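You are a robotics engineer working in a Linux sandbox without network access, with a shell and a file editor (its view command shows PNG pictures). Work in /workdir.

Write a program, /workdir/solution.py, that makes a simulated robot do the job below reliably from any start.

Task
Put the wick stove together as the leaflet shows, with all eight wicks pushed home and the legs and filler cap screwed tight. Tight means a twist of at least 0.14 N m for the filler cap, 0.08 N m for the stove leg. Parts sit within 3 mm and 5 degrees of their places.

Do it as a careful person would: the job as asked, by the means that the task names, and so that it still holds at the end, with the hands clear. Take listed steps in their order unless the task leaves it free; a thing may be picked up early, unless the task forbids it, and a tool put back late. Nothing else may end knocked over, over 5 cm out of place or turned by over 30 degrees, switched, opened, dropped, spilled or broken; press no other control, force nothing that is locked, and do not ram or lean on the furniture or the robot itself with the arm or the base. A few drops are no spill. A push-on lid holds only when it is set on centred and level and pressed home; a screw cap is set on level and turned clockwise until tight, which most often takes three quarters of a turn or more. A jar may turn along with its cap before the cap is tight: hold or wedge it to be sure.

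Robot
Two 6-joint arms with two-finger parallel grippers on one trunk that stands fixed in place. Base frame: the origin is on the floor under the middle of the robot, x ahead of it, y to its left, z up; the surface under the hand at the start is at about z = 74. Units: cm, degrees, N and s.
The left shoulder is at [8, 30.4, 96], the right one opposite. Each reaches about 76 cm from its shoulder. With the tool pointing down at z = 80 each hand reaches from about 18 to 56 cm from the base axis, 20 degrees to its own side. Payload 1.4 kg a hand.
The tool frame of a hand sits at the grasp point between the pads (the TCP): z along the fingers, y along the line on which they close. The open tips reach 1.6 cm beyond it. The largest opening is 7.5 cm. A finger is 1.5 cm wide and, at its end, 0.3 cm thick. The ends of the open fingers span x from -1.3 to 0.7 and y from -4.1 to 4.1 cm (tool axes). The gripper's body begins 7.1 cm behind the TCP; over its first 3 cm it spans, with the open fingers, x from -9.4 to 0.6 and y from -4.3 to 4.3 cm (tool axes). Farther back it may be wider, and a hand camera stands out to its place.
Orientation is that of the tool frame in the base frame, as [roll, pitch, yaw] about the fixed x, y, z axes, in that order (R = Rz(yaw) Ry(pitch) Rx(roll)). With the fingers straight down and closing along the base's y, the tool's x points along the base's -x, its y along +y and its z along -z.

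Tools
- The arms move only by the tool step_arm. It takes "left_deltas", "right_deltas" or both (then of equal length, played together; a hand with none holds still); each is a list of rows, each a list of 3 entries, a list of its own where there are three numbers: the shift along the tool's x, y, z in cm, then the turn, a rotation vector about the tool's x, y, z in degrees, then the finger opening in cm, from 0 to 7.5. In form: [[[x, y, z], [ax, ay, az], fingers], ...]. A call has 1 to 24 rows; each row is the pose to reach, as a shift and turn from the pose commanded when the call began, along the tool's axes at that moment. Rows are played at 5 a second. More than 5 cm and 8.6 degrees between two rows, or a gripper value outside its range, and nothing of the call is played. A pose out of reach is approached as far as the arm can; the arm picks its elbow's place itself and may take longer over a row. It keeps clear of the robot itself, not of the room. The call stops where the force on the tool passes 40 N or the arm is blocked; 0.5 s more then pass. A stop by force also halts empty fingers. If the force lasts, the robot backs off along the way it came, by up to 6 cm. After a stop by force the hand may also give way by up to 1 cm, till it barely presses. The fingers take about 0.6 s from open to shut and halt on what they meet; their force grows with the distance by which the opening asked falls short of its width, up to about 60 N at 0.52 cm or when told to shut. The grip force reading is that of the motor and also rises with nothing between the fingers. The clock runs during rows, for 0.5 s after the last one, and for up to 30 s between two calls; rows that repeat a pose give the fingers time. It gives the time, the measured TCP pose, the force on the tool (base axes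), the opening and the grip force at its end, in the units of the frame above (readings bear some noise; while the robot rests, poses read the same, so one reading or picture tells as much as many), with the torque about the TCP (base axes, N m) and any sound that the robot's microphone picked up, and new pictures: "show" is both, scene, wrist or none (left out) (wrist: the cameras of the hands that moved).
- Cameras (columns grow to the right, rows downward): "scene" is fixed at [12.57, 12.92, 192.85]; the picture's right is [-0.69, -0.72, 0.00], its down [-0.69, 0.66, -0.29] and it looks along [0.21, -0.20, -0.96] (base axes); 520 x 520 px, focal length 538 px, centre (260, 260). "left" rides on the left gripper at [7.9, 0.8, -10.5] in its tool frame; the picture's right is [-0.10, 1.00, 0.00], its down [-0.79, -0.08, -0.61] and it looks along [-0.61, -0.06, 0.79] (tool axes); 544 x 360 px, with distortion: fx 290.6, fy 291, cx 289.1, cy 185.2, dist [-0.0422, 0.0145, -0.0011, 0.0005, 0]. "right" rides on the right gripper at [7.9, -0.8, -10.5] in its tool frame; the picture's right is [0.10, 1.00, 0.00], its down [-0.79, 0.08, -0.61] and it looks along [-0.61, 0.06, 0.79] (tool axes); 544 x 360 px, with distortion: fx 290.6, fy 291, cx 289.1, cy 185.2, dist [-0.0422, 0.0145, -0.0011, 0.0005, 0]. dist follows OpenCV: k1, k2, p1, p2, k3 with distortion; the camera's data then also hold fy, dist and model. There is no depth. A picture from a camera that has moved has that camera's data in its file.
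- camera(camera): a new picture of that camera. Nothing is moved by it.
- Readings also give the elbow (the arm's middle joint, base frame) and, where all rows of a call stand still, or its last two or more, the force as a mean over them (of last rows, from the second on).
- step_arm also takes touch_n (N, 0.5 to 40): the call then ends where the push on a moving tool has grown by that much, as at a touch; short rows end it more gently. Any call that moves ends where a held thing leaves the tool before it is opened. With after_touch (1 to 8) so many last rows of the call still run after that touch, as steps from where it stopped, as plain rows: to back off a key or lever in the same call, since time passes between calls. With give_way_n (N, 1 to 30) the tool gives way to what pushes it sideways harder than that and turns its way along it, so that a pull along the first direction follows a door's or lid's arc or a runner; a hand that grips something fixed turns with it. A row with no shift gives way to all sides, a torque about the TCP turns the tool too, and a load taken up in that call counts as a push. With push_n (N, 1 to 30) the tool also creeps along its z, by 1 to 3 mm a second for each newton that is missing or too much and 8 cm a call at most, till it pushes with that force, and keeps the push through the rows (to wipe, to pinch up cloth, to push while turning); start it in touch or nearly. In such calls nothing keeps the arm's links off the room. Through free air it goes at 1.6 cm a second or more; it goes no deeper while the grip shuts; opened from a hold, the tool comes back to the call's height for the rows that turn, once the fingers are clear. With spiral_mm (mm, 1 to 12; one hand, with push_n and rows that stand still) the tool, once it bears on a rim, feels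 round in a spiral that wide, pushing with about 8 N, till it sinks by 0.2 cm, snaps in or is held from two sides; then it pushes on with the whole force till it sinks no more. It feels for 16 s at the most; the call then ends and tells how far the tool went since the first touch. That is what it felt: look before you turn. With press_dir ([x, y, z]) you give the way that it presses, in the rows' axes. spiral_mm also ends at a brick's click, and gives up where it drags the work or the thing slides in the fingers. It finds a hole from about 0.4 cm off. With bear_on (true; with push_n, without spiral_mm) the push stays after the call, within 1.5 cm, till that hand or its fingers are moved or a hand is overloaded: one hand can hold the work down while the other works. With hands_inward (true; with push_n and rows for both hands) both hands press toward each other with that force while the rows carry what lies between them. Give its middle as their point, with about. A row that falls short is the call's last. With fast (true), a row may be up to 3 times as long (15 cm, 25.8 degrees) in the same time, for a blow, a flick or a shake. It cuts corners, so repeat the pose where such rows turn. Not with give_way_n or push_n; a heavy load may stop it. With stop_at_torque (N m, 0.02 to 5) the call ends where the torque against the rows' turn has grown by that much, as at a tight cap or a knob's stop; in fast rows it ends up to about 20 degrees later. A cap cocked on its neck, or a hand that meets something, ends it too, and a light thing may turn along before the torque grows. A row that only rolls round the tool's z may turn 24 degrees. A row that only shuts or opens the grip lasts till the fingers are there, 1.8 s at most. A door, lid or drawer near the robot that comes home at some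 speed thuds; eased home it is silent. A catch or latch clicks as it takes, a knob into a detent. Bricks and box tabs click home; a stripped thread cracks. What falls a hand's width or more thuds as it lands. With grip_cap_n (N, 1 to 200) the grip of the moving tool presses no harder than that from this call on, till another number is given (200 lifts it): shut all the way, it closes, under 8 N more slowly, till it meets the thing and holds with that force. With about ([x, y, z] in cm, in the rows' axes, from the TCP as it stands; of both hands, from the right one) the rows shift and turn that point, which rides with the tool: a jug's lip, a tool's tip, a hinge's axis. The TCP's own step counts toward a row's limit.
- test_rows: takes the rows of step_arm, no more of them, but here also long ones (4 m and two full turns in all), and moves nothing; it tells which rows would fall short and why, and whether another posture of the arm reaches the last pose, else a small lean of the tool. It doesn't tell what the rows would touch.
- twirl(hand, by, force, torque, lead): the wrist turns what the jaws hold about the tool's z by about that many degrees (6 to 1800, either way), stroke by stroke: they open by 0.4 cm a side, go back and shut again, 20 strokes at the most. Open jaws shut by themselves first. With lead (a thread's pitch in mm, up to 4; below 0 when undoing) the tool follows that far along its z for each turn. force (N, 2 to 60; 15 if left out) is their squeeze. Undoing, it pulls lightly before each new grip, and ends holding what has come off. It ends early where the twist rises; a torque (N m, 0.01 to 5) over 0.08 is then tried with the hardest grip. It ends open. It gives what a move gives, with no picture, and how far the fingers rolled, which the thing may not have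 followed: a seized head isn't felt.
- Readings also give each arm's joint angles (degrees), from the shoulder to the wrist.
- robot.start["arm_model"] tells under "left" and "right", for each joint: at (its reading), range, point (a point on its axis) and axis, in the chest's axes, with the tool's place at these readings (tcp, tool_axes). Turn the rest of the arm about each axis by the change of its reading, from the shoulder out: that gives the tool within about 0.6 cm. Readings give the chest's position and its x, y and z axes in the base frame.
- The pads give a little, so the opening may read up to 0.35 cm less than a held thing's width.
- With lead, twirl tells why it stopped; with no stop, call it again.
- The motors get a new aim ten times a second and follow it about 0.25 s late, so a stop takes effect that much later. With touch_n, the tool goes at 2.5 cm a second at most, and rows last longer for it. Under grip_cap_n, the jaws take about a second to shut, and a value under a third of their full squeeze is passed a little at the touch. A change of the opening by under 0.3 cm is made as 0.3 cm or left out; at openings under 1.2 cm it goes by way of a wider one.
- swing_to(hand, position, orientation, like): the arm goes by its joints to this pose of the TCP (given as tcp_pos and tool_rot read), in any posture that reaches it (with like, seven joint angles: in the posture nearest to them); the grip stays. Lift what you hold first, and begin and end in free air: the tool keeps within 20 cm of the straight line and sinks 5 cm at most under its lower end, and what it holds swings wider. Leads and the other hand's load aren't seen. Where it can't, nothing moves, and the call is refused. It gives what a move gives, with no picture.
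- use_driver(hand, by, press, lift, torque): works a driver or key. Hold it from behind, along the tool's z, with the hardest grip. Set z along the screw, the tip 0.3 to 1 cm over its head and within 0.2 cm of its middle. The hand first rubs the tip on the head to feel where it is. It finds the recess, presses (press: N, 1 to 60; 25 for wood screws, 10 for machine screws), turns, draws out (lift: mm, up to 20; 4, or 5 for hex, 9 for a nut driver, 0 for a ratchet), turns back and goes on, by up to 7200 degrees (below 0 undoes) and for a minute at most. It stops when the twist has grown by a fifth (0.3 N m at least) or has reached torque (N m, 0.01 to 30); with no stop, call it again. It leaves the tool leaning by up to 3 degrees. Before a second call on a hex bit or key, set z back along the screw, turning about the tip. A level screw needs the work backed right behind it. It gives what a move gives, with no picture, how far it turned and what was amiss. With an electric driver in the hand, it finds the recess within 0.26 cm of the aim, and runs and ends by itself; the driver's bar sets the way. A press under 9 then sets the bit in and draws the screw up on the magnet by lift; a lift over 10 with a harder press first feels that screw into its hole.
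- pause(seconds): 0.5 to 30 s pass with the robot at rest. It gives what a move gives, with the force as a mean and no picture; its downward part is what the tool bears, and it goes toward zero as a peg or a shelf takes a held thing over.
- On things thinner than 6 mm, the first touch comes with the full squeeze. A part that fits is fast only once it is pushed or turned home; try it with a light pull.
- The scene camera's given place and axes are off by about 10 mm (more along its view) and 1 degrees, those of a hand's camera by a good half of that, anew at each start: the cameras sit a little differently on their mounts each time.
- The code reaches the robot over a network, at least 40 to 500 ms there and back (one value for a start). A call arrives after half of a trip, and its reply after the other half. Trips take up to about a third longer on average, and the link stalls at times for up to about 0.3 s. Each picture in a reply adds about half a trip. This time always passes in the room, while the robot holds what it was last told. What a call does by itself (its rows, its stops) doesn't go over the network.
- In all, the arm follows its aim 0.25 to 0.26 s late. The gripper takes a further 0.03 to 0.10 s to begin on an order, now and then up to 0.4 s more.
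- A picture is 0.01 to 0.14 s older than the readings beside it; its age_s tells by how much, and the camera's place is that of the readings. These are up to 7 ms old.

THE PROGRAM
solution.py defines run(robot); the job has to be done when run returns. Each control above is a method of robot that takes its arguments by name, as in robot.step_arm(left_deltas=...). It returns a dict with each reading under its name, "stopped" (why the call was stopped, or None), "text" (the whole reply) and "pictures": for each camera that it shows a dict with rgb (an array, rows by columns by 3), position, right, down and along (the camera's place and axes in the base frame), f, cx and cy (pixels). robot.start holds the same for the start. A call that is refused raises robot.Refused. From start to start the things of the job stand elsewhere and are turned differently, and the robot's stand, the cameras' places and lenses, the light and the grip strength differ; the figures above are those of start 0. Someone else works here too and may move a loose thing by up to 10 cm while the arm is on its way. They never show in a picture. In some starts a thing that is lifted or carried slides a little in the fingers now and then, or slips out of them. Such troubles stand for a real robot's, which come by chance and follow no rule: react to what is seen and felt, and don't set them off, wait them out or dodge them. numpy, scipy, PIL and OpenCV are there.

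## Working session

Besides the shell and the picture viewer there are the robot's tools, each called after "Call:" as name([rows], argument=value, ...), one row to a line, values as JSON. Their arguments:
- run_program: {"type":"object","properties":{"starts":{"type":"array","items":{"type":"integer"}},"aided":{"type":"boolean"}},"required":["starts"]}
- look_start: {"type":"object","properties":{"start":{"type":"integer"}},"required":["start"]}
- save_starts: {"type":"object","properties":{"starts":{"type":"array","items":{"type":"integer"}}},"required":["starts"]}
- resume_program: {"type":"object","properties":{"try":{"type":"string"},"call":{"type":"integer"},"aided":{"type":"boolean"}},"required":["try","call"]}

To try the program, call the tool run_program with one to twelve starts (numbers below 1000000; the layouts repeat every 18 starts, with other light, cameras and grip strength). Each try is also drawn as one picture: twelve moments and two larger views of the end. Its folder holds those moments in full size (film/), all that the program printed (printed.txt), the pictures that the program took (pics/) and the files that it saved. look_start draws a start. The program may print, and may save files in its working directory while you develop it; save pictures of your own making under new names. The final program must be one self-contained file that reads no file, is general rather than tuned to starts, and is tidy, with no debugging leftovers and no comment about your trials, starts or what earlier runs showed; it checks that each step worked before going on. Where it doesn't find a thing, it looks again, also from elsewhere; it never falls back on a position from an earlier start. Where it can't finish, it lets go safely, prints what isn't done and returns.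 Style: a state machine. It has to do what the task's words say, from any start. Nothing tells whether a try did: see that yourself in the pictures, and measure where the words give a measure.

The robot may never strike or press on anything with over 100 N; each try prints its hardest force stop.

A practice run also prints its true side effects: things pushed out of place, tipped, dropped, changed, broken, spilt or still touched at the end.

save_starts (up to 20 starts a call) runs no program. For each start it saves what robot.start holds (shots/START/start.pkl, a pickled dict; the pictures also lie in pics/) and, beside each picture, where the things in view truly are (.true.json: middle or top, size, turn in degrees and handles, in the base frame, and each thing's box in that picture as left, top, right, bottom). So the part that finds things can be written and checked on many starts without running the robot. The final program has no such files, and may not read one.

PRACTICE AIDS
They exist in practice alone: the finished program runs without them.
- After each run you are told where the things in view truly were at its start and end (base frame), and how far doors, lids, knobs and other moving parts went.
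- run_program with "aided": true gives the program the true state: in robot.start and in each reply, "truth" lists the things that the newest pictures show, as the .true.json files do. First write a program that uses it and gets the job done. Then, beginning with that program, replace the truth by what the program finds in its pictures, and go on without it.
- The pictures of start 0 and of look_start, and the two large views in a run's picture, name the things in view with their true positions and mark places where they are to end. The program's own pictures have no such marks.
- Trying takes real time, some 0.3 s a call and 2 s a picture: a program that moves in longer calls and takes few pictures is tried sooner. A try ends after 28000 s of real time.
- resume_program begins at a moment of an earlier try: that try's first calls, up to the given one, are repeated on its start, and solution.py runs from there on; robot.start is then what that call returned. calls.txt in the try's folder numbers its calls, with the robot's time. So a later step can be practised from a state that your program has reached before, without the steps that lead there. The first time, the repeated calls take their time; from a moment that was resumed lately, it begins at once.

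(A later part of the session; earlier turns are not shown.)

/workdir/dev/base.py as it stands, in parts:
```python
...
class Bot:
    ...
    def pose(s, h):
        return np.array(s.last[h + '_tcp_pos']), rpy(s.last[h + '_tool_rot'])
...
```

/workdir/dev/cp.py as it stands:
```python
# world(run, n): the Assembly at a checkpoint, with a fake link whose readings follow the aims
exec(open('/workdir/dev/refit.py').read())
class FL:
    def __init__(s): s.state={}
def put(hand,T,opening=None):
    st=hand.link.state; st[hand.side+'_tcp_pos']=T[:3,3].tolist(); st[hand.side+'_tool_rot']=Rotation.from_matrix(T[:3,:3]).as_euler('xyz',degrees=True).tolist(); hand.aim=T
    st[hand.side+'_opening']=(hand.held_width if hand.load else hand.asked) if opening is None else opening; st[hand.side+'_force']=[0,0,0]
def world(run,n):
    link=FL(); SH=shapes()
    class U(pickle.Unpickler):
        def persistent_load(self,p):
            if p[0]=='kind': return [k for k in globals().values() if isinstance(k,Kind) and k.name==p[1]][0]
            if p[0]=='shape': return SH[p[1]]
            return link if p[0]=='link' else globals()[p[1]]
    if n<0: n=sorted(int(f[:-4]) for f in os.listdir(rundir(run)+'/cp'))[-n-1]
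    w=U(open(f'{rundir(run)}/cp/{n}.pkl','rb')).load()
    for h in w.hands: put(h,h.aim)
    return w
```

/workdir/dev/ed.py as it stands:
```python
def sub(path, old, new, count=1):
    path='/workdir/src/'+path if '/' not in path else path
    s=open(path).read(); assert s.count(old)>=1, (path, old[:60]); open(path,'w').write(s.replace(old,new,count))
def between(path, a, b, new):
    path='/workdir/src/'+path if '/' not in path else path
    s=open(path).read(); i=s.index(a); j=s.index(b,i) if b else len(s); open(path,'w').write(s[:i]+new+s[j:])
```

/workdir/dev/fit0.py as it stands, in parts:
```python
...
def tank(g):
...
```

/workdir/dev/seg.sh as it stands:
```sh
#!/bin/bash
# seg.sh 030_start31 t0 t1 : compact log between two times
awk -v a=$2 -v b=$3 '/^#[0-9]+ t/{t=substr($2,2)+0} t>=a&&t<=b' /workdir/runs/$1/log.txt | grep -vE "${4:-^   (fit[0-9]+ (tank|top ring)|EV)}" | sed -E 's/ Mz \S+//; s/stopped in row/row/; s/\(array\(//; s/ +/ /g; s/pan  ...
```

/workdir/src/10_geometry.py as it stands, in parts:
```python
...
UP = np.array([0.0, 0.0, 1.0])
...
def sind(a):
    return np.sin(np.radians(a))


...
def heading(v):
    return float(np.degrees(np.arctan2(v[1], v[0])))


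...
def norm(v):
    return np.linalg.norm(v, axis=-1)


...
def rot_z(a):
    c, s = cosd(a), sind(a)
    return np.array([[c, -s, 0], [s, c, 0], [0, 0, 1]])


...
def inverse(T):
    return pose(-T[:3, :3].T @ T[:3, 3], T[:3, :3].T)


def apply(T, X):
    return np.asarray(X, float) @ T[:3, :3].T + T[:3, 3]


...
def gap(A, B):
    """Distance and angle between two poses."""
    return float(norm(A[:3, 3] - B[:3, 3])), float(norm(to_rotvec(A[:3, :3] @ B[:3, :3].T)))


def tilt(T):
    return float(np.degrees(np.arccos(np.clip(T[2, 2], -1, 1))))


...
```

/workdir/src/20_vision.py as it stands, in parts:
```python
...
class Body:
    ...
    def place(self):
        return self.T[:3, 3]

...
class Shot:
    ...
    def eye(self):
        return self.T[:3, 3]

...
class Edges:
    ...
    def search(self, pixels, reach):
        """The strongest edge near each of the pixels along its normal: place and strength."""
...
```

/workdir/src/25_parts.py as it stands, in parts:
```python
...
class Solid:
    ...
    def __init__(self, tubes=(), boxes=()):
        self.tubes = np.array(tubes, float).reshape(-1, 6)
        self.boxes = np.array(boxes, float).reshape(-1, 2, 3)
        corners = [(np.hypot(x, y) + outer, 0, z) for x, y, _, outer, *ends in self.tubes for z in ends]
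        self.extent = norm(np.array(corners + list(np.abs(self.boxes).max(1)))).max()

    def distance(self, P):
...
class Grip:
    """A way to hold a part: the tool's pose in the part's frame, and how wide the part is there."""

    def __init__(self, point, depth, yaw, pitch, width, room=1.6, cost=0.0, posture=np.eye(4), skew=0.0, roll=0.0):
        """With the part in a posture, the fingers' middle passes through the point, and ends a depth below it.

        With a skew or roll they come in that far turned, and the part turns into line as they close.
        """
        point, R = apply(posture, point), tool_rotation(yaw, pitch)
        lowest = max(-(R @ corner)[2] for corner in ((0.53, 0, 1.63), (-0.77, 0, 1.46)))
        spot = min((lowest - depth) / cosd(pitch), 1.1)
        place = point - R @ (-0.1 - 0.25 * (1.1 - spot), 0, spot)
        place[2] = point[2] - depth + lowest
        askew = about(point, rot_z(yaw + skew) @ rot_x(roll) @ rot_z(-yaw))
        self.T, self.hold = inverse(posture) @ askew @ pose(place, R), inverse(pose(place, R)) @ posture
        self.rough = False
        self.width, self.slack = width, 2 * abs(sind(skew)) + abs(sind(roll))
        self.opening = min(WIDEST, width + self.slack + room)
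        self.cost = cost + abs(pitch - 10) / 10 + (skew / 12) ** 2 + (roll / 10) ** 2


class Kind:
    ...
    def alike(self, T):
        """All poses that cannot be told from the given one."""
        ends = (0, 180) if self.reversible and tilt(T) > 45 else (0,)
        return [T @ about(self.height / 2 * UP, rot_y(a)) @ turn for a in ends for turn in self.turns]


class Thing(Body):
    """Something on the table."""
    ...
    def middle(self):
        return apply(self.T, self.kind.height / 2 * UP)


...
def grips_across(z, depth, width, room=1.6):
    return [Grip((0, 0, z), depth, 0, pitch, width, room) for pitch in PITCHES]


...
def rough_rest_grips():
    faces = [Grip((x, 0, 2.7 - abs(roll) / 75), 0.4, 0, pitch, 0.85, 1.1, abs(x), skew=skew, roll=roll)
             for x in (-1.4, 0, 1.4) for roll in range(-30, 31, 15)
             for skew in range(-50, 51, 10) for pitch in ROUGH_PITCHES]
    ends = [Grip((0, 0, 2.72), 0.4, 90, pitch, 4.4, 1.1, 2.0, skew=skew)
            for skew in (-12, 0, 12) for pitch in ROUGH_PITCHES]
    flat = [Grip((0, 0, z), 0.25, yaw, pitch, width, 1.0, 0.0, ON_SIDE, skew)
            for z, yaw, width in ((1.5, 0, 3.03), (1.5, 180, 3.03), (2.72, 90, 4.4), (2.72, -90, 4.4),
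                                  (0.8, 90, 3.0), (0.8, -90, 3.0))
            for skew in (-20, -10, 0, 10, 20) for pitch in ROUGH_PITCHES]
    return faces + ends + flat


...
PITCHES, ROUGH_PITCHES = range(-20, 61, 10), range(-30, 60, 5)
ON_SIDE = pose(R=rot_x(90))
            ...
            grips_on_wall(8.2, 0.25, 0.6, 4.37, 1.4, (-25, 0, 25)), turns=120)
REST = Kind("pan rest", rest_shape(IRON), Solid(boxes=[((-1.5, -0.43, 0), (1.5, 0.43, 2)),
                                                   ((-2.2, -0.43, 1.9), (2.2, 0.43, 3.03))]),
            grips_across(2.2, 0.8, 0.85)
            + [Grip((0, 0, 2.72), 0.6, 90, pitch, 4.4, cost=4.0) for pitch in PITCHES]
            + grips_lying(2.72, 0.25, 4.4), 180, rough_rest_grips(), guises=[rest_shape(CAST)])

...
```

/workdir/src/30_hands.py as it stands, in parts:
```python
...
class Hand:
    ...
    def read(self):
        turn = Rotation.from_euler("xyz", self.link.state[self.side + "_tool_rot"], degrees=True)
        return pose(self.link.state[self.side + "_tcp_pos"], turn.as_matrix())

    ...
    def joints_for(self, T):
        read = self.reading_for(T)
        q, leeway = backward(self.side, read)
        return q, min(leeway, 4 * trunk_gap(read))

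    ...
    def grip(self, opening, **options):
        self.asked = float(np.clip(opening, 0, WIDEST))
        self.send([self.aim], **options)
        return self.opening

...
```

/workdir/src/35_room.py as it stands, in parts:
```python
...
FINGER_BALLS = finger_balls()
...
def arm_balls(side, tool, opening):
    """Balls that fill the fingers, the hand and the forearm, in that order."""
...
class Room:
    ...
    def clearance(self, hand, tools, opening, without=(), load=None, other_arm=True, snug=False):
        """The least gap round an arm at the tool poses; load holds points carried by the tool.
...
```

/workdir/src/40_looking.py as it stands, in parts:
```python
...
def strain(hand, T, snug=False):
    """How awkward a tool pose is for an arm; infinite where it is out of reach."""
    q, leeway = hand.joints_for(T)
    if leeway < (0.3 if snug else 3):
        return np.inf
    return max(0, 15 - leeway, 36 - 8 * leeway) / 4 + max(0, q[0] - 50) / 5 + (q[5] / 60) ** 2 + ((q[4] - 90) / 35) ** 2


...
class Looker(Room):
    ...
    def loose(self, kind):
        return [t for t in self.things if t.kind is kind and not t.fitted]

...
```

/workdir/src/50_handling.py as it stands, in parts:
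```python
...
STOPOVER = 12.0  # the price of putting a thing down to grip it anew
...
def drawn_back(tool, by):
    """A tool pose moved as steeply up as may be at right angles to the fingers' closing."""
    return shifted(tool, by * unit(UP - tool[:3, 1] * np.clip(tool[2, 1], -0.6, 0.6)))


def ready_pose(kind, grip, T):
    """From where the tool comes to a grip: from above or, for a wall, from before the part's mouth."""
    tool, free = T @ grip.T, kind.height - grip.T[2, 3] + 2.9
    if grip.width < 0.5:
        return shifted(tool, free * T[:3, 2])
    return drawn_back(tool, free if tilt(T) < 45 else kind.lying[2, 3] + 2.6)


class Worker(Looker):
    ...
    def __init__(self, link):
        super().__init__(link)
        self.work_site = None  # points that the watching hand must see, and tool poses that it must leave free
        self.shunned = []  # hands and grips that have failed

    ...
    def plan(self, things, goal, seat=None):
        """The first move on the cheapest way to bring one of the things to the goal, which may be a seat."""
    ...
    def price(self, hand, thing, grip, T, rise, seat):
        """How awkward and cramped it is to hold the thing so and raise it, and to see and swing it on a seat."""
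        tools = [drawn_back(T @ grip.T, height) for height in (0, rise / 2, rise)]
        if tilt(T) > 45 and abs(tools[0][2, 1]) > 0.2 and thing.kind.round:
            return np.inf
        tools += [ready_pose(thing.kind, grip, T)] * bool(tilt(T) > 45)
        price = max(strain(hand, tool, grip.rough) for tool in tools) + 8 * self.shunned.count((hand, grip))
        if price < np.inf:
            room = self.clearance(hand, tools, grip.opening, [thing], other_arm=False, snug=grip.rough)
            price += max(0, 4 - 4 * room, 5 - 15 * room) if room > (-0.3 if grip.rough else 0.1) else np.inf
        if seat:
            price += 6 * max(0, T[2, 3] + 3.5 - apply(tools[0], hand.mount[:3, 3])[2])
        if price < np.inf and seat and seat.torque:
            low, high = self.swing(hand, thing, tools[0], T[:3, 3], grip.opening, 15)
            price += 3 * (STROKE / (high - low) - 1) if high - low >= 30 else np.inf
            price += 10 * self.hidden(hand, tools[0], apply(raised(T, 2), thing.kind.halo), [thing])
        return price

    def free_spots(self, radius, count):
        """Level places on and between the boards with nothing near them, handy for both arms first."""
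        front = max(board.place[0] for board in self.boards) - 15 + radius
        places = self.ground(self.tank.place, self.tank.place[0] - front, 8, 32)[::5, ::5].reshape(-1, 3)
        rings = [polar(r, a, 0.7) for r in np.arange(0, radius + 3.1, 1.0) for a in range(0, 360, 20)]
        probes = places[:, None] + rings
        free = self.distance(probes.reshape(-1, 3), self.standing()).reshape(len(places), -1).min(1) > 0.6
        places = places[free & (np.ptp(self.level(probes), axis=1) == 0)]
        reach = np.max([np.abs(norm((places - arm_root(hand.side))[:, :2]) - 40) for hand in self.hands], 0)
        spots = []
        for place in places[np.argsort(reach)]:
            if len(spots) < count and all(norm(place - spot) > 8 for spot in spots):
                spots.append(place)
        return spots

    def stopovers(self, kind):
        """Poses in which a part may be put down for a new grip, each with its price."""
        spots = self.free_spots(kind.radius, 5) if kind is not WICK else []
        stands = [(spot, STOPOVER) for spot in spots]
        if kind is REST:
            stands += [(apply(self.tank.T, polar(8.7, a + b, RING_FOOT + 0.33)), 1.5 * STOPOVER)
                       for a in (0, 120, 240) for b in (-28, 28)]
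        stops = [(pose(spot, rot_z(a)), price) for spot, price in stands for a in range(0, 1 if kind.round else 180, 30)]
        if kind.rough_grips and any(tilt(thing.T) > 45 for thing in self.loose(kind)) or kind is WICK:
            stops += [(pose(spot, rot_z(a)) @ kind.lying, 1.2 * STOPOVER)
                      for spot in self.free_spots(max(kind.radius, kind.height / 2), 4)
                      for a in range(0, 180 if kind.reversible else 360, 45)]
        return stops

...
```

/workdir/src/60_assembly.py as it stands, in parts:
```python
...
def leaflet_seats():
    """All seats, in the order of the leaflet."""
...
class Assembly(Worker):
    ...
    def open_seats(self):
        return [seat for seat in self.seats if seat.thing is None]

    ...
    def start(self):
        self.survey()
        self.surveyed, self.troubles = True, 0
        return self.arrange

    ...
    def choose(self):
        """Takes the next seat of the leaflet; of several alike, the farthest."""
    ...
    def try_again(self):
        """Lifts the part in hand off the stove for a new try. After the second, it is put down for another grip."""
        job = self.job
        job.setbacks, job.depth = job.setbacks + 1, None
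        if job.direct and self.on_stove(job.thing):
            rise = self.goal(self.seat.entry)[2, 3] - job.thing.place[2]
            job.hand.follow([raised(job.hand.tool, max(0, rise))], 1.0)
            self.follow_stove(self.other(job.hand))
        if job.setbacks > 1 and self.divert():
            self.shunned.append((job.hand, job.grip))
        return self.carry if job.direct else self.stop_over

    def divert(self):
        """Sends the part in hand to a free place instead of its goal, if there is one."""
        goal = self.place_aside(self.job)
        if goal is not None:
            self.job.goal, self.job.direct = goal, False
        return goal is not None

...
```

```bash
cd /workdir && for r in 023 024 027 028 029 030; do dev/sum.sh $r | grep -E "^===|pan\(" | sed -E 's/ via +\[([^]]*)\]/ >/g; s/pan rest //g; s/T[-0-9.,]+//; s/^#[0-9]+ //' | cut -c1-230 | tr '\n' '|' | sed 's/===/\n'$r'/g'; done | cut -c1-420
```

```text
023 0|64s pan(32,-45) r40 p I[0.04 -0.09 0.38] |end t 2009 pan(22,-39) r0 > !is not where it was@1536 !no is to be found@1611 pan(22,-20) r5 > !is not where it was@1634 pan(22,-20) r5 > !is not where it was@1672 pan(22,-39) r0 > !is not where it was@1733 !no is to be found@1816|
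023 1|85s pan(34,-40) r10 > pan(43,-14) l30 p I[0.04 0.01 0.86] |84s pan(61,-23) r30 > pan(43,-14) l40 p I[0.22 -0.19 0.96] |107s pan(63,-3) r45 > !right hand has no free way@1610 !right hand has no free way@1610 !right hand has no free way@1610 !right hand has no free way@1610 !right hand has no free way@1610 pan(41,12) l20 p I[0.39 0.39 1.41] I[0.07 -|
023 2|59s pan(26,-12) l20 p I[0.29 0.1 1.35] |106s pan(44,-38) r30 !is not where it was@1240 pan(44,-38) r30 !is not where it was@1264 pan(44,-39) r30 !is not where it was@1282 pan(44,-38) r30 p I[0.03 -0.12 1.39] |174s pan(61,-22) r25 > pan(38,-15) l45 p I[0.17 -0.06 0.17] |
023 3|240s pan(34,-44) r10 > !is not where it was@1343 pan(34,-44) r10 > !is not where it was@1373 !no is to be found@1433 pan(67,-31) r40 > !is not where it was@1458 pan(37,-9) l45 > pan(37,32) l30 p I[0.06 -0.03 0.86] |end t 3128 pan(67,-31) r40 > pan(41,-1) r40 ppppppppppppp !does not go in@1814 ppppppppppppp !does not go in@1976 ppppppppppppp !does not go in@2139 ppppppppppppp !does not go in@2315 ppppppppppppp !
023 4|49s pan(37,-4) l10 p I[0.07 -0.03 0.55] |52s pan(36,-34) r40 p I[0.06 -0.08 1.65] |263s pan(21,-20) r-5 > !is not where it was@1595 !no is to be found@1672 pan(21,-20) r-5 > pan(33,-8) l10 p I[0.07 -0.11 1.22] |
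023 5|70s pan(26,-18) l30 p I[0.06 -0.09 1.15] |62s pan(61,-11) r50 p !is not seen in fingers@1552 p I[0.26 0.03 5.43] |end t 2080 pan(26,-8) r30 > !is not where it was@1593 pan(26,-8) r20 > !is not where it was@1632 !no is to be found@1699 !no is to be found@1767 !no is to be found@1843 !no is to be found@1913 !no is to be found@1988 !no is to be |
023 6|
023 7|85s pan(36,-40) r10 > pan(42,-13) l30 p I[0.02 -0.03 0.91] |87s pan(45,-39) r10 > pan(51,-13) l40 p I[0.03 -0.04 0.91] |103s pan(37,-6) l15 > !left hand has no free way@1574 !left hand has no free way@1574 !left hand has no free way@1574 !left hand has no free way@1574 pan(48,17) l20 p I[0.13 -0.1 0.56] |
024 8|
024 9|
024 10|542s pan(47,-39) r40 ppppppppppppp !does not go in@1607 ppppppppppppp !does not go in@1840 pan(24,-2) l20e p !is not seen in fingers@1884 p I[0.05 -0.07 1.19] |50s pan(42,-14) r20e p I[0.12 -0.05 1.66] |113s pan(20,-32) r-5s-10r15 > pan(33,-12) l10 p !is not seen in fingers@2047 p I[0.2 -0.01 0.37] |
024 11|
024 12|106s pan(47,-47) r10 > pan(53,-19) l-40eL p I[0.13 -0.1 1.28] |94s pan(53,-45) r40e ppp I[0.14 -0.06 1.49] |367s pan(73,-41) r-30eL > pan(47,21) l30 p !is not seen in fingers@2536 p !is not seen in fingers@2555 pan(47,30) l40 pppppp I[0.04 -0.06 0.26] |
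024 13|62s pan(26,-21) l20 p I[0.1 -0.05 1.16] |59s pan(61,-22) r40e p I[0.1 -0.04 1.77] |267s pan(26,-10) r25L > !right arm was held up@1684 pan(26,-10) l35eLs-10 > V V pan(42,-12) r-30eL V !is not where it was@1782 pan(33,-17) r10eL > pan(36,19) l10 p I[0.09 -0.02 0.73] |
024 14|
024 15|59s pan(31,-8) l30 p I[0.07 -0.08 0.1 ] |49s pan(38,-29) r50e V V p I[0.08 -0.01 2.02] |53s pan(31,-28) r50e p I[0.03 -0.05 0.75] |
027 0|443s pan(33,-45) r40 !slipped out of fingers@1552 pan(34,-45) r40 !slipped out of fingers@1616 pan(37,-46) r40 V !is not where it was@1753 !no is to be found@1873 pan(23,-38) r0e > V V V pan(43,-17) r40 p I[0.01 -0.07 0.56] |110s pan(22,-20) r0s10 > V pan(43,-17) r30e p I[0.06 -0.08 0.54] |
027 3|96s pan(34,-44) r10 > pan(42,-18) l40e p I[0.04 -0.06 0.69] |370s pan(37,-9) r-20eL ppppppppppppp !does not go in@1690 ppppp I[0.14 -0.16 1.45] |83s pan(67,-30) r40 pp I[0.06 -0.06 0.97] |
027 8|106s pan(33,-31) r10 > pan(42,-2) l20 p I[0.03 -0.1 0.71] |90s pan(28,-21) r0e > pan(33,-2) l20 p I[0.09 -0.04 0.23] |234s pan(44,5) r20L > V !is not where it was@1924 pan(51,9) l10Ls-20 > pan(43,-3) l15eL > pan(35,26) l10 p I[0.04 -0.07 0.91] |
027 9|156s pan(47,-49) r40 !slipped out of fingers@1422 pan(47,-49) r40 pppp I[0.02 -0.08 0.45] |53s pan(40,-48) r30e p I[0.13 0.07 1.58] |65s pan(30,-37) r20 p I[0.1 -0.02 0.79] |
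027 11|
027 14|
027 16|47s pan(25,-4) l10e p I[0.03 -0.1 0.43] |59s pan(39,-39) r30e p I[0.08 -0.04 1.62] |end t 2299 pan(30,-40) r20e !slipped out of fingers@1523 !no is to be found@1659 pan(29,-44) r-20eL V !is not where it was@1772 pan(29,-44) r-10eL V !is not where it was@1853 !no is to be found@1963 !no is to be found@2048 !no is |
027 17|
028 0|99s pan(22,-39) r0e > V V V pan(43,-17) r40 p I[0.06 -0.08 0.7 ] |116s pan(22,-20) r5s10 > V pan(43,-17) r30e p I[0.04 -0.03 1.77] |232s pan(32,-45) r20 !slipped out of fingers@1966 pan(32,-45) r20 p I[0.08 0. 1.2 ] |
028 4|
028 5|
028 6|
028 11|
028 14|82s pan(50,-34) r10 > pan(38,-8) l20e p I[0.07 -0.07 1.23] |50s pan(63,-19) r40e p I[0.05 -0.11 0.47] |54s pan(42,-24) r40e p I[0.09 -0.05 1.34] |
028 16|51s pan(25,-4) l10e p I[0.03 -0.02 0.4 ] |54s pan(39,-39) r30e p I[0.01 -0.08 0.2 ] |70s pan(29,-40) r20 V p I[0.13 -0.11 0.57] |
028 17|
029 1|
029 2|
029 3|
029 4|
029 7|
029 8|
029 9|
029 10|
030 27|55s pan(46,-49) r40 p I[0.56 -0.27 0.84] |end t 1792 pan(39,-47) r10 > !slipped out of fingers@1319 pan(30,-37) r10 > !fingers missed pan rest@1393 pan(29,-38) r15L > pan(48,-11) r30e V V V !fingers missed pan rest@1502 !no hand can bring to its place@1542 pan(48,-12) r-4|
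030 28|54s pan(24,-2) l20e p I[0.01 -0.14 1.51] |end t 1902 pan(20,-32) r-5s-10r15 > !right arm was held up@1637 pan(20,-32) r-5s-10r15 > pan(42,-12) l30 pp I[0.95 0.59 0.33] I[1.15 0.34 0.49] !does not sit right@1785 pan(44,1) l30 p !stove is not where it was@1819 p !stove is n|
030 29|
030 30|106s pan(47,-47) r10 > pan(53,-18) l-40eL p I[0.06 -0.06 0.52] |45s pan(53,-44) r40e p I[0.02 -0.06 0.31] |114s pan(73,-41) r-30eL > pan(47,22) l20 p I[0.1 0. 0.76] |
030 31|55s pan(26,-21) l20 p I[0.04 -0.07 0.1 ] |48s pan(61,-22) r40e p I[0.06 -0.04 0.15] |end t 1886 pan(26,-11) r20L > !right arm was held up@1544 pan(26,-10) r20L > !right arm was held up@1576 pan(26,-10) r20L > !right arm was held up@1607 pan(26,-10) r20L > !right arm was held up@1638 pan(26,-10) r20L > !right arm w|
030 33|
030 34|57s pan(25,-4) l10e p I[0.05 -0.06 0.5 ] |65s pan(39,-39) r30e p I[0.04 -0.05 0.47] |61s pan(30,-40) r20e p I[0.03 -0.07 0.38] |
030 35|34s pan(30,7) l20e p I[0.07 -0.1 1.3 ] |79s pan(39,-9) r10 > pan(46,-7) l40 p I[0.04 -0.06 0.76] |end t 1995 pan(63,-31) r30L > pan(43,9) l20 V !is not where it was@1530 !no hand can bring to its place@1585 pan(42,8) r-30eL > V !cannot be gripped that way@1703 pan(42,9) r-30eL > V !right arm was held up@1757 pan(42,9) l-40eL V|
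```

```bash
cd /workdir && W=200 dev/seg.sh 030_start28 1622 1680 | head -24; echo; W=200 dev/seg.sh 030_start29 170 225 | head -40
```

```text
#939 t1637 r 14x 42.7cm 52d > 23.51,-28.68,80.29 F 3,1,3 o 2.52 STOP row 14 (right hand): the force on the tool passed its limit at 48 N (the readings are from after the stop); the commanded pose is n
!! TROUBLE the right arm was held up
-- recover rest [-0.02, 14.58, -0.17]), 0)
#940 t1638 r 1x 0.0cm 0d > 23.21,-28.70,80.41 F -2,0,0 o 2.52 
#941 t1638 r 1x 0.0cm 0d > 23.21,-28.70,80.41 F -2,0,0 o 2.52 
#942 t1640 r 3x 4.0cm 0d > 23.21,-28.75,84.32 F 0,1,-4 o 2.52 
-- fetch rest 
 PLAN rest [ 19.6 -31.51 74.51] 25s right -5s-10r15 0.85 34.1 [ 41.66 -12.46 75. ]
-- pick_up rest 
#943 t1665 r 3x 4.9cm 4d > 21.13,-29.86,80.14 F -0,1,2 o 2.52 
#944 t1667 r 6x 0.0cm 0d > 21.24,-29.98,80.14 F -0,1,-1 o 2.52 
#945 t1669 r 6x 0.4cm 1d > 21.65,-29.97,79.88 F 0,0,2 o 2.52 
 fit663 rest [946] a=0.80 n=54 d=-0.28,-0.45,-0.09 r=-0.1,-0.1,-0.6
 fit664 rest1 [946] a=0.71 n=72 d=-0.30,-0.41,-0.23 r=-0.2,-0.3,-0.8
#947 t1671 r 4x 2.5cm 1d > 20.46,-30.21,77.82 F -0,0,6 o 2.52 
#948 t1672 r 6x 0.0cm 0d > 20.39,-30.24,77.80 F 2,-0,1 o 2.52 
#949 t1674 r 6x 0.5cm 1d > 20.47,-30.15,77.73 F -2,-1,5 o 2.52 
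#950 t1676 r 6x 0.4cm 1d > 20.55,-30.19,77.73 F -5,-0,3 o 2.52 
#951 t1677 r 1x 0.0cm 0d > 20.92,-30.17,77.61 F 2,1,7 o 0.81 
#952 t1679 r 4x 3.1cm 0d > 22.42,-30.46,80.18 F 1,1,-3 o 0.81 
-- stop_over rest 

#69 t172 l 8x 23.1cm 17d > 44.99,22.87,77.68 F 0,1,1 o 5.2 
 fit66 filler cap [70] a=0.64 n=44 d=0.04,-0.94,0.07 r=0.0,-0.0,0.0
#71 t174 l 2x 0.9cm 0d > 44.87,21.94,77.67 F -2,1,0 o 5.2 
 fit67 filler cap [72] a=0.41 n=46 d=0.04,-0.04,0.04 r=0.0,-0.0,0.0
 fit68 filler cap [72] a=0.88 n=50 d=-0.69,0.50,0.81 r=25.5,-0.8,0.0
#73 t177 l 5x 1.3cm 26d > 44.53,22.01,78.32 F -2,7,4 o 5.13 
#74 t179 l 6x 1.3cm 4d > 44.43,21.88,78.29 F -1,8,6 o 5.11 
#75 t181 l 6x 1.2cm 3d > 44.34,21.76,78.24 F 1,11,14 o 5.04 
#76 t183 l 6x 1.0cm 3d > 44.33,21.65,78.12 F -3,15,15 o 5.01 
 fit69 filler cap [77] a=0.58 n=50 d=0.42,-0.52,-0.21 r=0.0,-0.1,0.0
 fit70 filler cap [77] a=1.00 n=59 d=-0.22,-0.53,-0.32 r=2.0,-1.5,-0.0
#78 t185 l 2x 0.8cm 3d > 44.24,20.73,78.09 F 0,12,16 o 5.04 
#79 t187 l 6x 0.0cm 0d > 44.23,20.72,78.08 F -3,13,19 o 5.01 
#80 t189 l 6x 0.9cm 3d > 44.21,20.76,78.03 F -3,12,27 o 4.97 
#81 t191 l 6x 0.9cm 2d > 43.97,20.73,77.57 F -4,14,32 o 4.92 
 fit71 filler cap [82] a=0.50 n=50 d=-0.06,0.25,-0.35 r=0.1,-0.3,-0.0
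 fit72 filler cap [82] a=1.00 n=49 d=-0.26,0.13,-0.62 r=-0.8,0.3,0.0
!! TROUBLE the filler cap cannot be gripped that way
-- recover filler cap 
#83 t193 l 1x 0.5cm 2d > 44.00,20.80,77.65 F -6,14,31 o 4.95 
#84 t194 l 1x 0.0cm 0d > 44.00,20.79,77.65 F -6,15,30 o 4.95 
#85 t196 l 3x 4.0cm 0d > 42.50,17.77,79.05 F -2,2,-1 o 5.2 
#87 t202 r 22x 19.5cm 141d > 45.88,-2.02,96.70 F -3,-4,-1 o 7.47 
-- fetch filler cap 
 PLAN filler cap [45.22 20.43 73.92] 3s left 30 3.0 10.2 
-- pick_up filler cap 
#89 t208 l 15x 3.8cm 89d > 42.06,17.16,77.95 F -3,2,2 o 4.6 STOP row 8 (left hand): the force on the tool passed its limit at 40 N (the readings are from after the stop); the commanded pose is now the
!! TROUBLE the left arm was held up
-- recover filler cap 
#90 t210 l 1x 0.0cm 0d > 42.04,17.12,77.95 F -4,3,3 o 4.6 
#91 t211 l 1x 0.0cm 0d > 42.04,17.12,77.95 F -4,2,2 o 4.6 
#92 t212 l 3x 4.0cm 0d > 42.12,16.97,81.50 F 0,0,-2 o 4.6 
-- fetch filler cap 
 PLAN filler cap [45.22 20.43 73.92] 3s left 30 3.0 12.7 
-- pick_up filler cap 
#94 t219 l 9x 6.5cm 52d > 44.15,21.45,77.63 F -4,1,0 o 4.6 
#95 t221 l 6x 0.0cm 0d > 44.20,21.52,77.61 F -2,0,0 o 4.6 
#96 t223 l 6x 0.3cm 1d > 44.15,21.54,77.82 F 2,-0,-0 o 4.6 
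 fit76 filler cap [97] a=0.71 n=41 d=0.65,0.54,0.49 r=0.0,0.0,-0.0
```

```bash
cd /workdir && cp -r src bak/src_ctx13a && cat dev/ed.py dev/tag.py && cat > /tmp/e.py <<'E'
exec(open('/workdir/dev/ed.py').read())
sub('50_handling.py','''        if tilt(T) > 45 and abs(tools[0][2, 1]) > 0.2 and thing.kind.round:
            return np.inf
''','''        if abs((T @ inverse(grip.hold))[2, 1]) > (0.2 if thing.kind.round else 0.5):
            return np.inf
''')
between('50_handling.py','''        stands = [(spot, STOPOVER) for spot in spots]''','''        if kind.rough_grips and any(''','''        stops = [(pose(spot, rot_z(a)), STOPOVER) for spot in spots for a in range(0, 1 if kind.round else 180, 30)]
''')
sub('25_parts.py','''            grips_across(2.2, 0.8, 0.85)
            + [Grip((0, 0, 2.72), 0.6, 90, pitch, 4.4, cost=4.0) for pitch in PITCHES]
''','''            [Grip((0, 0, 2.72), 0.6, 90, pitch, 4.4) for pitch in PITCHES]
            + [Grip((0, 0, 2.2), 0.8, 0, pitch, 0.85, cost=8.0) for pitch in PITCHES]
''')
E
python3 /tmp/e.py; sed -n '/def stopovers/,/return stops/p' src/50_handling.py
cat > dev/t_rests.py <<'E'
# offline plans for the rests of each layout, from the newest "0 done" checkpoint
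exec(open('/workdir/dev/cp.py').read())
def first_cp(layout):
    for d in sorted(glob.glob('/workdir/runs/*_start*'),reverse=True):
        s=int(d.split('start')[-1])
        if s%18==layout and os.path.exists(d+'/log.txt'):
            m=re.search(r'== checkpoint (\d+) 0 done',open(d+'/log.txt').read())
            if m: return world(f"{int(os.path.basename(d)[:3])}_{s}",int(m[1]))
def built(layout):
    w=first_cp(layout); w.seats=leaflet_seats(); w.shunned=[]
    for seat in w.seats:
        if seat.kind is not REST:
            L=w.loose(seat.kind) or [Thing(seat.kind,np.eye(4))]; t=L[0]; t.T=w.tank.T@seat.T; t.fitted=True; seat.thing=t
    return w
def describe(w,p):
    tools=[drawn_back(p.start@p.grip.T,h) for h in (0,1.5,3)]
    room=w.clearance(p.hand,tools,p.grip.opening,[p.thing],other_arm=False,snug=p.grip.rough)
    return f"{p.hand.side[0]}{p.grip.tag}{'*' if p.grip.rough else ''}"+(f'w{p.grip.width}' if p.grip.rough else '')+(f'[c{room:.2f} l{p.hand.joints_for(tools[0])[1]:.0f}]' if room<.5 or p.hand.joints_for(tools[0])[1]<5 else '')
if __name__=='__main__':
  for s in map(int,sys.argv[1:]):
    w=built(s); out=[]; t0=time.time()
    while w.open_seats():
        w.choose(); seat=w.seat
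        if not w.loose(REST): break
        txt=''
        for hop in range(4):
            things=sorted(w.loose(REST),key=lambda t:norm(t.place-w.tank.place))[:3]; thing=things[0]
            try: p=w.plan(things,w.tank.T@seat.T,seat)
            except Trouble: txt+=f'NONE{thing.middle[:2].round().astype(int)}t{tilt(thing.T):.0f}'; break
            thing=p.thing; txt+='(%.0f,%.0f)'%tuple(thing.middle[:2])+describe(w,p); thing.T=p.goal
            if p.direct: txt+=f'={p.price:.0f}'; break
            txt+='>'
        out.append(txt); thing.T=w.tank.T@seat.T; thing.fitted=True; seat.thing=thing
    print(s,w.tank.place[:2].round(),' | '.join(out),'%.0fs'%(time.time()-t0),flush=True)
E
(python3 dev/t_rests.py 0 1 2 3 4 5 6 7 8 > /tmp/p1 2>&1 & python3 dev/t_rests.py 9 10 11 12 13 14 15 16 17 > /tmp/p2 2>&1; wait); cat /tmp/p1 /tmp/p2
```

```text
def sub(path, old, new, count=1):
    path='/workdir/src/'+path if '/' not in path else path
    s=open(path).read(); assert s.count(old)>=1, (path, old[:60]); open(path,'w').write(s.replace(old,new,count))
def between(path, a, b, new):
    path='/workdir/src/'+path if '/' not in path else path
    s=open(path).read(); i=s.index(a); j=s.index(b,i) if b else len(s); open(path,'w').write(s[:i]+new+s[j:])
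def tagged(src): return src.replace("        point, R = apply(posture, point), tool_rotation(yaw, pitch)\n","        self.tag = f'{pitch}' + 'e' * (width == 4.4) + 'L' * int(posture[2, 2] < .5) + f's{skew}' * bool(skew) + f'r{roll}' * bool(roll); point, R = apply(posture, point), tool_rotation(yaw, pitch)\n")
    def stopovers(self, kind):
        """Poses in which a part may be put down for a new grip, each with its price."""
        spots = self.free_spots(kind.radius, 5) if kind is not WICK else []
        stops = [(pose(spot, rot_z(a)), STOPOVER) for spot in spots for a in range(0, 1 if kind.round else 180, 30)]
        if kind.rough_grips and any(tilt(thing.T) > 45 for thing in self.loose(kind)) or kind is WICK:
            stops += [(pose(spot, rot_z(a)) @ kind.lying, 1.2 * STOPOVER)
                      for spot in self.free_spots(max(kind.radius, kind.height / 2), 4)
                      for a in range(0, 180 if kind.reversible else 360, 45)]
        return stops
0 [43.  3.] (22,-39)r0e>(43,-17)l40e=5 | (22,-20)r5s10*w0.85[c0.64 l1]>(34,-17)r30e=3 23s
1 [48.  7.] (34,-40)r10e>(43,-14)l30e=2 | (61,-23)r30>(52,-14)r40e=4 | (63,-3)r45s-10*w0.85>(43,-14)l30e=3 25s
2 [39.  9.] (26,-12)l20[c0.22 l8]=20 | (44,-38)r30e[c0.38 l28]=8 | (62,-21)r25L*w3.0[c0.26 l16]>(37,-14)r-40eL[c0.15 l22]=14 22s
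3 [48.  3.] (34,-44)r10e>(42,-18)l40e=3 | (67,-30)r50e=8 | (35,-8)l45eL[c0.31 l23]=18 15s
4 [41. 13.] (37,-4)l10e=2 | (36,-34)r40e=7 | (21,-20)r5*w0.85[c0.60 l4]>(33,-8)l10e=2 17s
5 [42. 19.] (26,-18)l30e[c0.13 l10]=10 | (61,-11)r50e=6 | (26,-8)r30[c0.60 l3]>(39,-3)l10e=2 6s
6 [46.  9.] (31,-10)l20e=5 | (50,-38)r10e>(43,-13)r40e=3 | (32,-32)r30e[c0.38 l4]=10 5s
7 [49.  8.] (36,-40)r10e>(42,-13)l30e=2 | (45,-39)r10>(42,-13)r40e=4 | (37,-4)l15eL[c0.19 l48]>(38,27)l-40eL[c0.15 l47]=16 20s
8 [42. 21.] (29,-21)r0e>(42,-2)l10e=2 | (43,6)r20L*w3.0[c0.27 l16]>(33,-2)r-40eL[c0.15 l36]=14 24s
9 [48. -2.] (46,-49)r40=17 | (30,-37)r0e>(43,-22)r30e=2 | (39,-47)r20e[c0.18 l47]=7 5s
10 [40.  8.] (24,-2)l20e=5 | (20,-31)r-10s-20r15*w0.85[c-0.10 l3]>(39,-21)r30e=2 15s
11 [50.  7.] (34,-14)l30e=4 | (60,-27)r40e=4 | (51,-41)r40e=6 1s
12 [49.  2.] (53,-44)r10e>(53,-18)l50e=7 | (47,-47)r10e>(53,-18)r40e=3 | (73,-41)r-30eL*w4.4>(53,-18)r30e=4 15s
13 [43. 14.] (61,-22)r30e>(37,-6)l10e=2 | (26,-21)l30=19 | (25,-11)r15L*w3.03[c-0.20 l5]>(37,-6)r-40eL[c0.15 l26]=14 32s
14 [46. 14.] (42,-24)r10e>(38,-7)l20e=2 | (63,-19)r40e=6 | (50,-34)r40e=9 6s
15 [45. 17.] (31,-8)l20e=6 | (31,-28)r50e=9 | (38,-29)r10e>(43,-3)l10e=3 6s
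16 [38. 10.] (30,-40)r10e>(41,-13)l30e=3 | (39,-39)r30e=3 | (25,-4)l0*w0.85>(29,37)l10e=1 30s
17 [49. 14.] (30,7)l20e=2 | (39,-9)l30[c0.24 l34]=18 | (64,-32)r30L*w3.03[c-0.01 l16]>(43,-7)r-30eL[c0.12 l15]=25 29s
```

```bash
cd /workdir && cat > /tmp/a.py <<'E'
exec(open('/workdir/dev/t_rests.py').read().split("if __name__=='__main__':\n  for")[0])
rng=np.random.default_rng(0)
for lay,near in ((13,(25,-11)),(17,(64,-32)),(2,(62,-21))):
    w=built(lay); t=min(w.loose(REST),key=lambda t:norm(t.middle[:2]-near)); print(lay,t.middle,round(tilt(t.T)),round(heading(t.T[:3,2])),'gap',w.distance(apply(t.T,REST.hull)+.3*UP+0*UP,[b for b in w.boards],5).max(), min(b.kind.solid.distance(apply(inverse(b.T)@t.T,REST.hull)).min() for b in w.boards))
    res={}
    for i in range(30000):
        z,yaw,width=[(1.5,0,3.03),(1.5,180,3.03),(2.72,90,4.4),(2.72,-90,4.4),(.8,90,3.0),(.8,-90,3.0)][i%6]
        x=rng.choice([-1,0,1]) if width==3.03 else 0; p=int(rng.integers(-6,12))*5; sk=int(rng.integers(-3,4))*10; ro=int(rng.choice([-10,0,0,10]))
        g=Grip((x,0,z),.25-abs(sind(ro))*(width/2+.5),yaw,p,width,1.0,0,ON_SIDE,sk,ro)
        for P in REST.alike(t.T):
            if (P@g.T)[2,2]>0: continue
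            for h in w.hands:
                s=strain(h,P@g.T,True)
                if s<np.inf:
                    B=arm_balls(h.side,P@g.T,g.opening); B[2*len(FINGER_BALLS):,3]-=.4
                    c=min((x_.kind.solid.distance(apply(inverse(x_.T),B[:,:3]))-B[:,3]).min() for x_ in w.things if x_ is not t and norm(x_.place-t.place)<30)
                    if c>-.3: res[(h.side[0],width,yaw,int(x),p,sk,ro)]=(round(c,2),round(s))
    for ro in (0,1):
        L=sorted([(v,k) for k,v in res.items() if bool(k[-1])==ro],reverse=True); print('  ',len(L),*[(float(v[0]),v[1],*k) for v,k in L[:7]])
E
time python3 /tmp/a.py
```

```text
13 [ 24.86 -11.37  74.42] 90 -152 gap 1.1543029010209978 0.1400629561777862
   203 (2.36, 12, 'r', 4.4, -90, 0, -15, -30, 0) (2.35, 14, 'r', 4.4, -90, 0, -20, -30, 0) (2.35, 13, 'r', 4.4, 90, 0, 50, -30, 0) (2.35, 13, 'l', 4.4, -90, 0, -20, -30, 0) (2.34, 18, 'l', 4.4, -90, 0, -25, -30, 0) (2.34, 9, 'r', 4.4, 90, 0, 45, -30, 0) (2.13, 20, 'l', 4.4, 90, 0, 55, -20, 0)
   440 (2.5, 10, 'r', 4.4, 90, 0, 50, -30, 10) (2.45, 17, 'l', 4.4, -90, 0, -25, -30, -10) (2.43, 13, 'l', 4.4, -90, 0, -20, -30, -10) (2.43, 11, 'r', 4.4, -90, 0, -20, -30, -10) (2.41, 11, 'r', 4.4, 90, 0, 50, -20, -10) (2.39, 11, 'r', 4.4, 90, 0, 45, -30, 10) (2.38, 13, 'r', 4.4, 90, 0, 45, -20, -10)
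17 [ 63.84 -32.02  74.46] 90 -73 gap 1.2009229175216802 0.5399410402273706
   132 (1.13, 5, 'r', 4.4, -90, 0, 40, 10, 0) (1.02, 4, 'r', 4.4, -90, 0, 45, 10, 0) (0.9, 8, 'r', 4.4, -90, 0, 30, 20, 0) (0.86, 3, 'r', 4.4, -90, 0, 35, 20, 0) (0.78, 2, 'r', 4.4, -90, 0, 40, 20, 0) (0.67, 2, 'r', 4.4, -90, 0, 45, 20, 0) (0.47, 3, 'r', 4.4, -90, 0, 30, 30, 0)
   333 (2.82, 10, 'r', 4.4, -90, 0, 20, -10, 10) (2.79, 8, 'r', 4.4, -90, 0, 25, -10, 10) (2.66, 7, 'r', 4.4, -90, 0, 30, -10, 10) (2.48, 7, 'r', 4.4, -90, 0, 35, -10, 10) (2.34, 5, 'r', 4.4, -90, 0, 20, 0, 10) (2.34, 4, 'r', 4.4, -90, 0, 25, 0, 10) (2.3, 9, 'r', 4.4, -90, 0, 40, -10, 10)
2 [ 62.48 -21.28  74.44] 90 10 gap 1.1678032404543046 0.5741209269132277
   94 (2.38, 2, 'r', 4.4, -90, 0, 25, -10, 0) (2.27, 0, 'r', 4.4, -90, 0, 30, -10, 0) (2.12, 0, 'r', 4.4, -90, 0, 35, -10, 0) (2.1, 2, 'r', 4.4, -90, 0, 25, 0, 0) (1.99, 0, 'r', 4.4, -90, 0, 30, 0, 0) (1.93, 0, 'r', 4.4, -90, 0, 40, -10, 0) (1.88, 0, 'r', 4.4, -90, 0, 35, 0, 0)
   190 (2.55, 3, 'r', 4.4, -90, 0, 25, 0, 10) (2.54, 5, 'r', 4.4, -90, 0, 25, -10, -10) (2.5, 0, 'r', 4.4, -90, 0, 30, 0, 10) (2.45, 0, 'r', 4.4, -90, 0, 35, 0, 10) (2.39, 1, 'r', 4.4, -90, 0, 30, -10, -10) (2.36, 0, 'r', 4.4, -90, 0, 40, 0, 10) (2.33, 2, 'r', 4.4, -90, 0, 30, -20, -10)
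real	1m34.796s
user	1m34.895s
sys	0m0.052s
```

```bash
cd /workdir && cat > /tmp/e.py <<'E'
exec(open('/workdir/dev/ed.py').read())
between('50_handling.py','''        tools = [drawn_back(T @ grip.T, height) for height in (0, rise / 2, rise)]''','''        if price < np.inf and seat and seat.torque''','''        if abs((T @ inverse(grip.hold))[2, 1]) > (0.2 if thing.kind.round else 0.5):
            return np.inf
        tools = [drawn_back(T @ grip.T, height) for height in (0, 0.5, rise / 2, rise)]
        tools += [ready_pose(thing.kind, grip, T)] * bool(tilt(T) > 10)
        price = max(strain(hand, tool, grip.rough) for tool in tools) + self.mistrust(hand, thing.kind, tools[0])
        if price < np.inf:
            tight, room = (self.clearance(hand, some, grip.opening, [thing], other_arm=False, snug=grip.rough)
                           for some in (tools[:1], tools[1:]))
            fits = min(tight, room) > (-0.3 if grip.rough else 0.1)
            price += max(0, 4 - 4 * room, 10 - 30 * room) if fits else np.inf
        if seat:
            price += grip.cost_at_seat + 6 * max(0, T[2, 3] + 3.5 - apply(tools[0], hand.mount[:3, 3])[2])
''')
sub('50_handling.py','''    def free_spots(''','''    def mistrust(self, hand, kind, tool):
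        """The price of gripping a part much as in tries that have failed."""
        likeness = [1 - np.dot(gap(tool, T), (1 / 12, 1 / 50)) for h, k, T in self.failures if (h, k) == (hand, kind)]
        return 8 * np.clip(likeness, 0, 1).sum()

    def free_spots(''')
sub('50_handling.py','''self.shunned = []  # hands and grips that have failed''','''self.failures = []  # hands, kinds of part and tool poses that have not worked''')
sub('60_assembly.py','''        if job.setbacks > 1 and self.divert():
            self.shunned.append((job.hand, job.grip))
''','''        if job.setbacks > 1:
            self.failures.append((job.hand, job.thing.kind, job.goal @ job.grip.T))
            self.divert()
''')
sub('25_parts.py','''    def __init__(self, point, depth, yaw, pitch, width, room=1.6, cost=0.0, posture=np.eye(4), skew=0.0, roll=0.0):''','''    def __init__(self, point, depth, yaw, pitch, width, room=1.6, cost=0.0, posture=np.eye(4), skew=0.0, roll=0.0,
                 cost_at_seat=0.0):''')
sub('25_parts.py','''        self.rough = False
''','''        self.rough, self.cost_at_seat = False, cost_at_seat
''')
sub('25_parts.py','pitch, 0.85, cost=8.0)','pitch, 0.85, cost_at_seat=18.0)')
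between('25_parts.py','''    flat = [Grip(''','''    return faces''','''    spans = [(x, 1.5, yaw, 3.03, 20) for x in (-0.9, 0, 0.9) for yaw in (0, 180)]
    spans += [(0, z, yaw, width, askew) for z, width, askew in ((2.72, 4.4, 10), (0.8, 3.0, 20)) for yaw in (-90, 90)]
    flat = [Grip((x, 0, z), 0.25, yaw, pitch, width, 1.0, abs(x), ON_SIDE, skew)
            for x, z, yaw, width, askew in spans for skew in range(-askew, askew + 1, 10) for pitch in ROUGH_PITCHES]
''')
E
python3 /tmp/e.py; sed -i 's/w.shunned=\[\]/w.failures=[]/; s/for h in (0,1.5,3)\]/for h in (0.5,1.5,3)]/' dev/t_rests.py
(python3 dev/t_rests.py 0 1 2 3 4 5 6 7 8 > /tmp/p1 2>&1 & python3 dev/t_rests.py 9 10 11 12 13 14 15 16 17 > /tmp/p2 2>&1; wait); cat /tmp/p1 /tmp/p2
```

```text
0 [43.  3.] (22,-39)r0e>(43,-17)l40e=5 | (22,-20)r0s10*w0.85[c0.73 l3]>(34,-17)r30e=3 28s
1 [48.  7.] (34,-40)r10>(43,-14)l30e=2 | (61,-23)r30>(52,-14)r40e=4 | (63,-3)r45s-10*w0.85>(43,-14)l30e=3 31s
2 [39.  9.] (44,-38)r10>(37,-14)l20e=3 | (26,-12)r10[c0.39 l4]>(37,-14)r30e=3 | (62,-21)r25L*w3.0>(37,-14)r-40eL=12 32s
3 [48.  3.] (34,-44)r10>(42,-18)l40e=3 | (67,-30)r50e=6 | (35,-8)l45eL=15 9s
4 [41. 13.] (37,-4)l10e=2 | (36,-34)r40e=7 | (21,-20)r0*w0.85>(33,-8)l10e=2 21s
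5 [42. 19.] (26,-18)l40e[c0.31 l9]=11 | (61,-11)r50e=6 | (26,-8)r30[c0.86 l3]>(39,-3)l10e=2 7s
6 [46.  9.] (31,-10)l20e=5 | (50,-38)r10e>(43,-13)r40e=3 | (32,-32)r30e[c0.43 l4]=10 6s
7 [49.  8.] (36,-40)r10>(42,-13)l30e=2 | (45,-39)r10>(42,-13)r40e=4 | (37,-4)l15eL>(38,27)l-40eL=14 25s
8 [42. 21.] (29,-21)r0e>(42,-2)l10e=2 | (43,6)r25eL*w4.4>(33,-2)r-40eL=12 28s
9 [48. -2.] (39,-47)r10>(43,-22)l40e=6 | (46,-49)r30e=3 | (30,-37)r0e>(43,-22)r20e=3 11s
10 [40.  8.] (24,-2)l20e=5 | (20,-31)r-10s-20r15*w0.85[c0.17 l3]>(39,-21)r30e=2 17s
11 [50.  7.] (34,-14)l30e=4 | (60,-27)r40e=4 | (51,-41)r40e=5 1s
12 [49.  2.] (47,-47)r10>(53,-18)l50e=7 | (53,-44)r40e=3 | (73,-41)r-30eL*w4.4>(53,-18)r30e=4 14s
13 [43. 14.] (26,-21)r10>(37,-6)l20e=1 | (61,-22)r40e=3 | (25,-11)r15L*w3.03[c0.24 l3]>(37,-6)r-40eL=12 29s
14 [46. 14.] (50,-34)r10>(38,-7)l20e=1 | (42,-24)r40e=5 | (63,-19)r40e=6 8s
15 [45. 17.] (31,-8)l20e=5 | (31,-28)r50e=9 | (38,-29)r10>(43,-3)l10e=3 7s
16 [38. 10.] (39,-39)r10>(32,-13)l20e=3 | (30,-40)r20e=6 | (25,-4)l0*w0.85>(29,37)l10e=1 37s
17 [49. 14.] (30,7)l20e=2 | (39,-9)r10e>(46,-7)r50e=5 | (64,-32)r30L*w3.03[c0.37 l20]>(43,-7)r-30eL=23 35s
```

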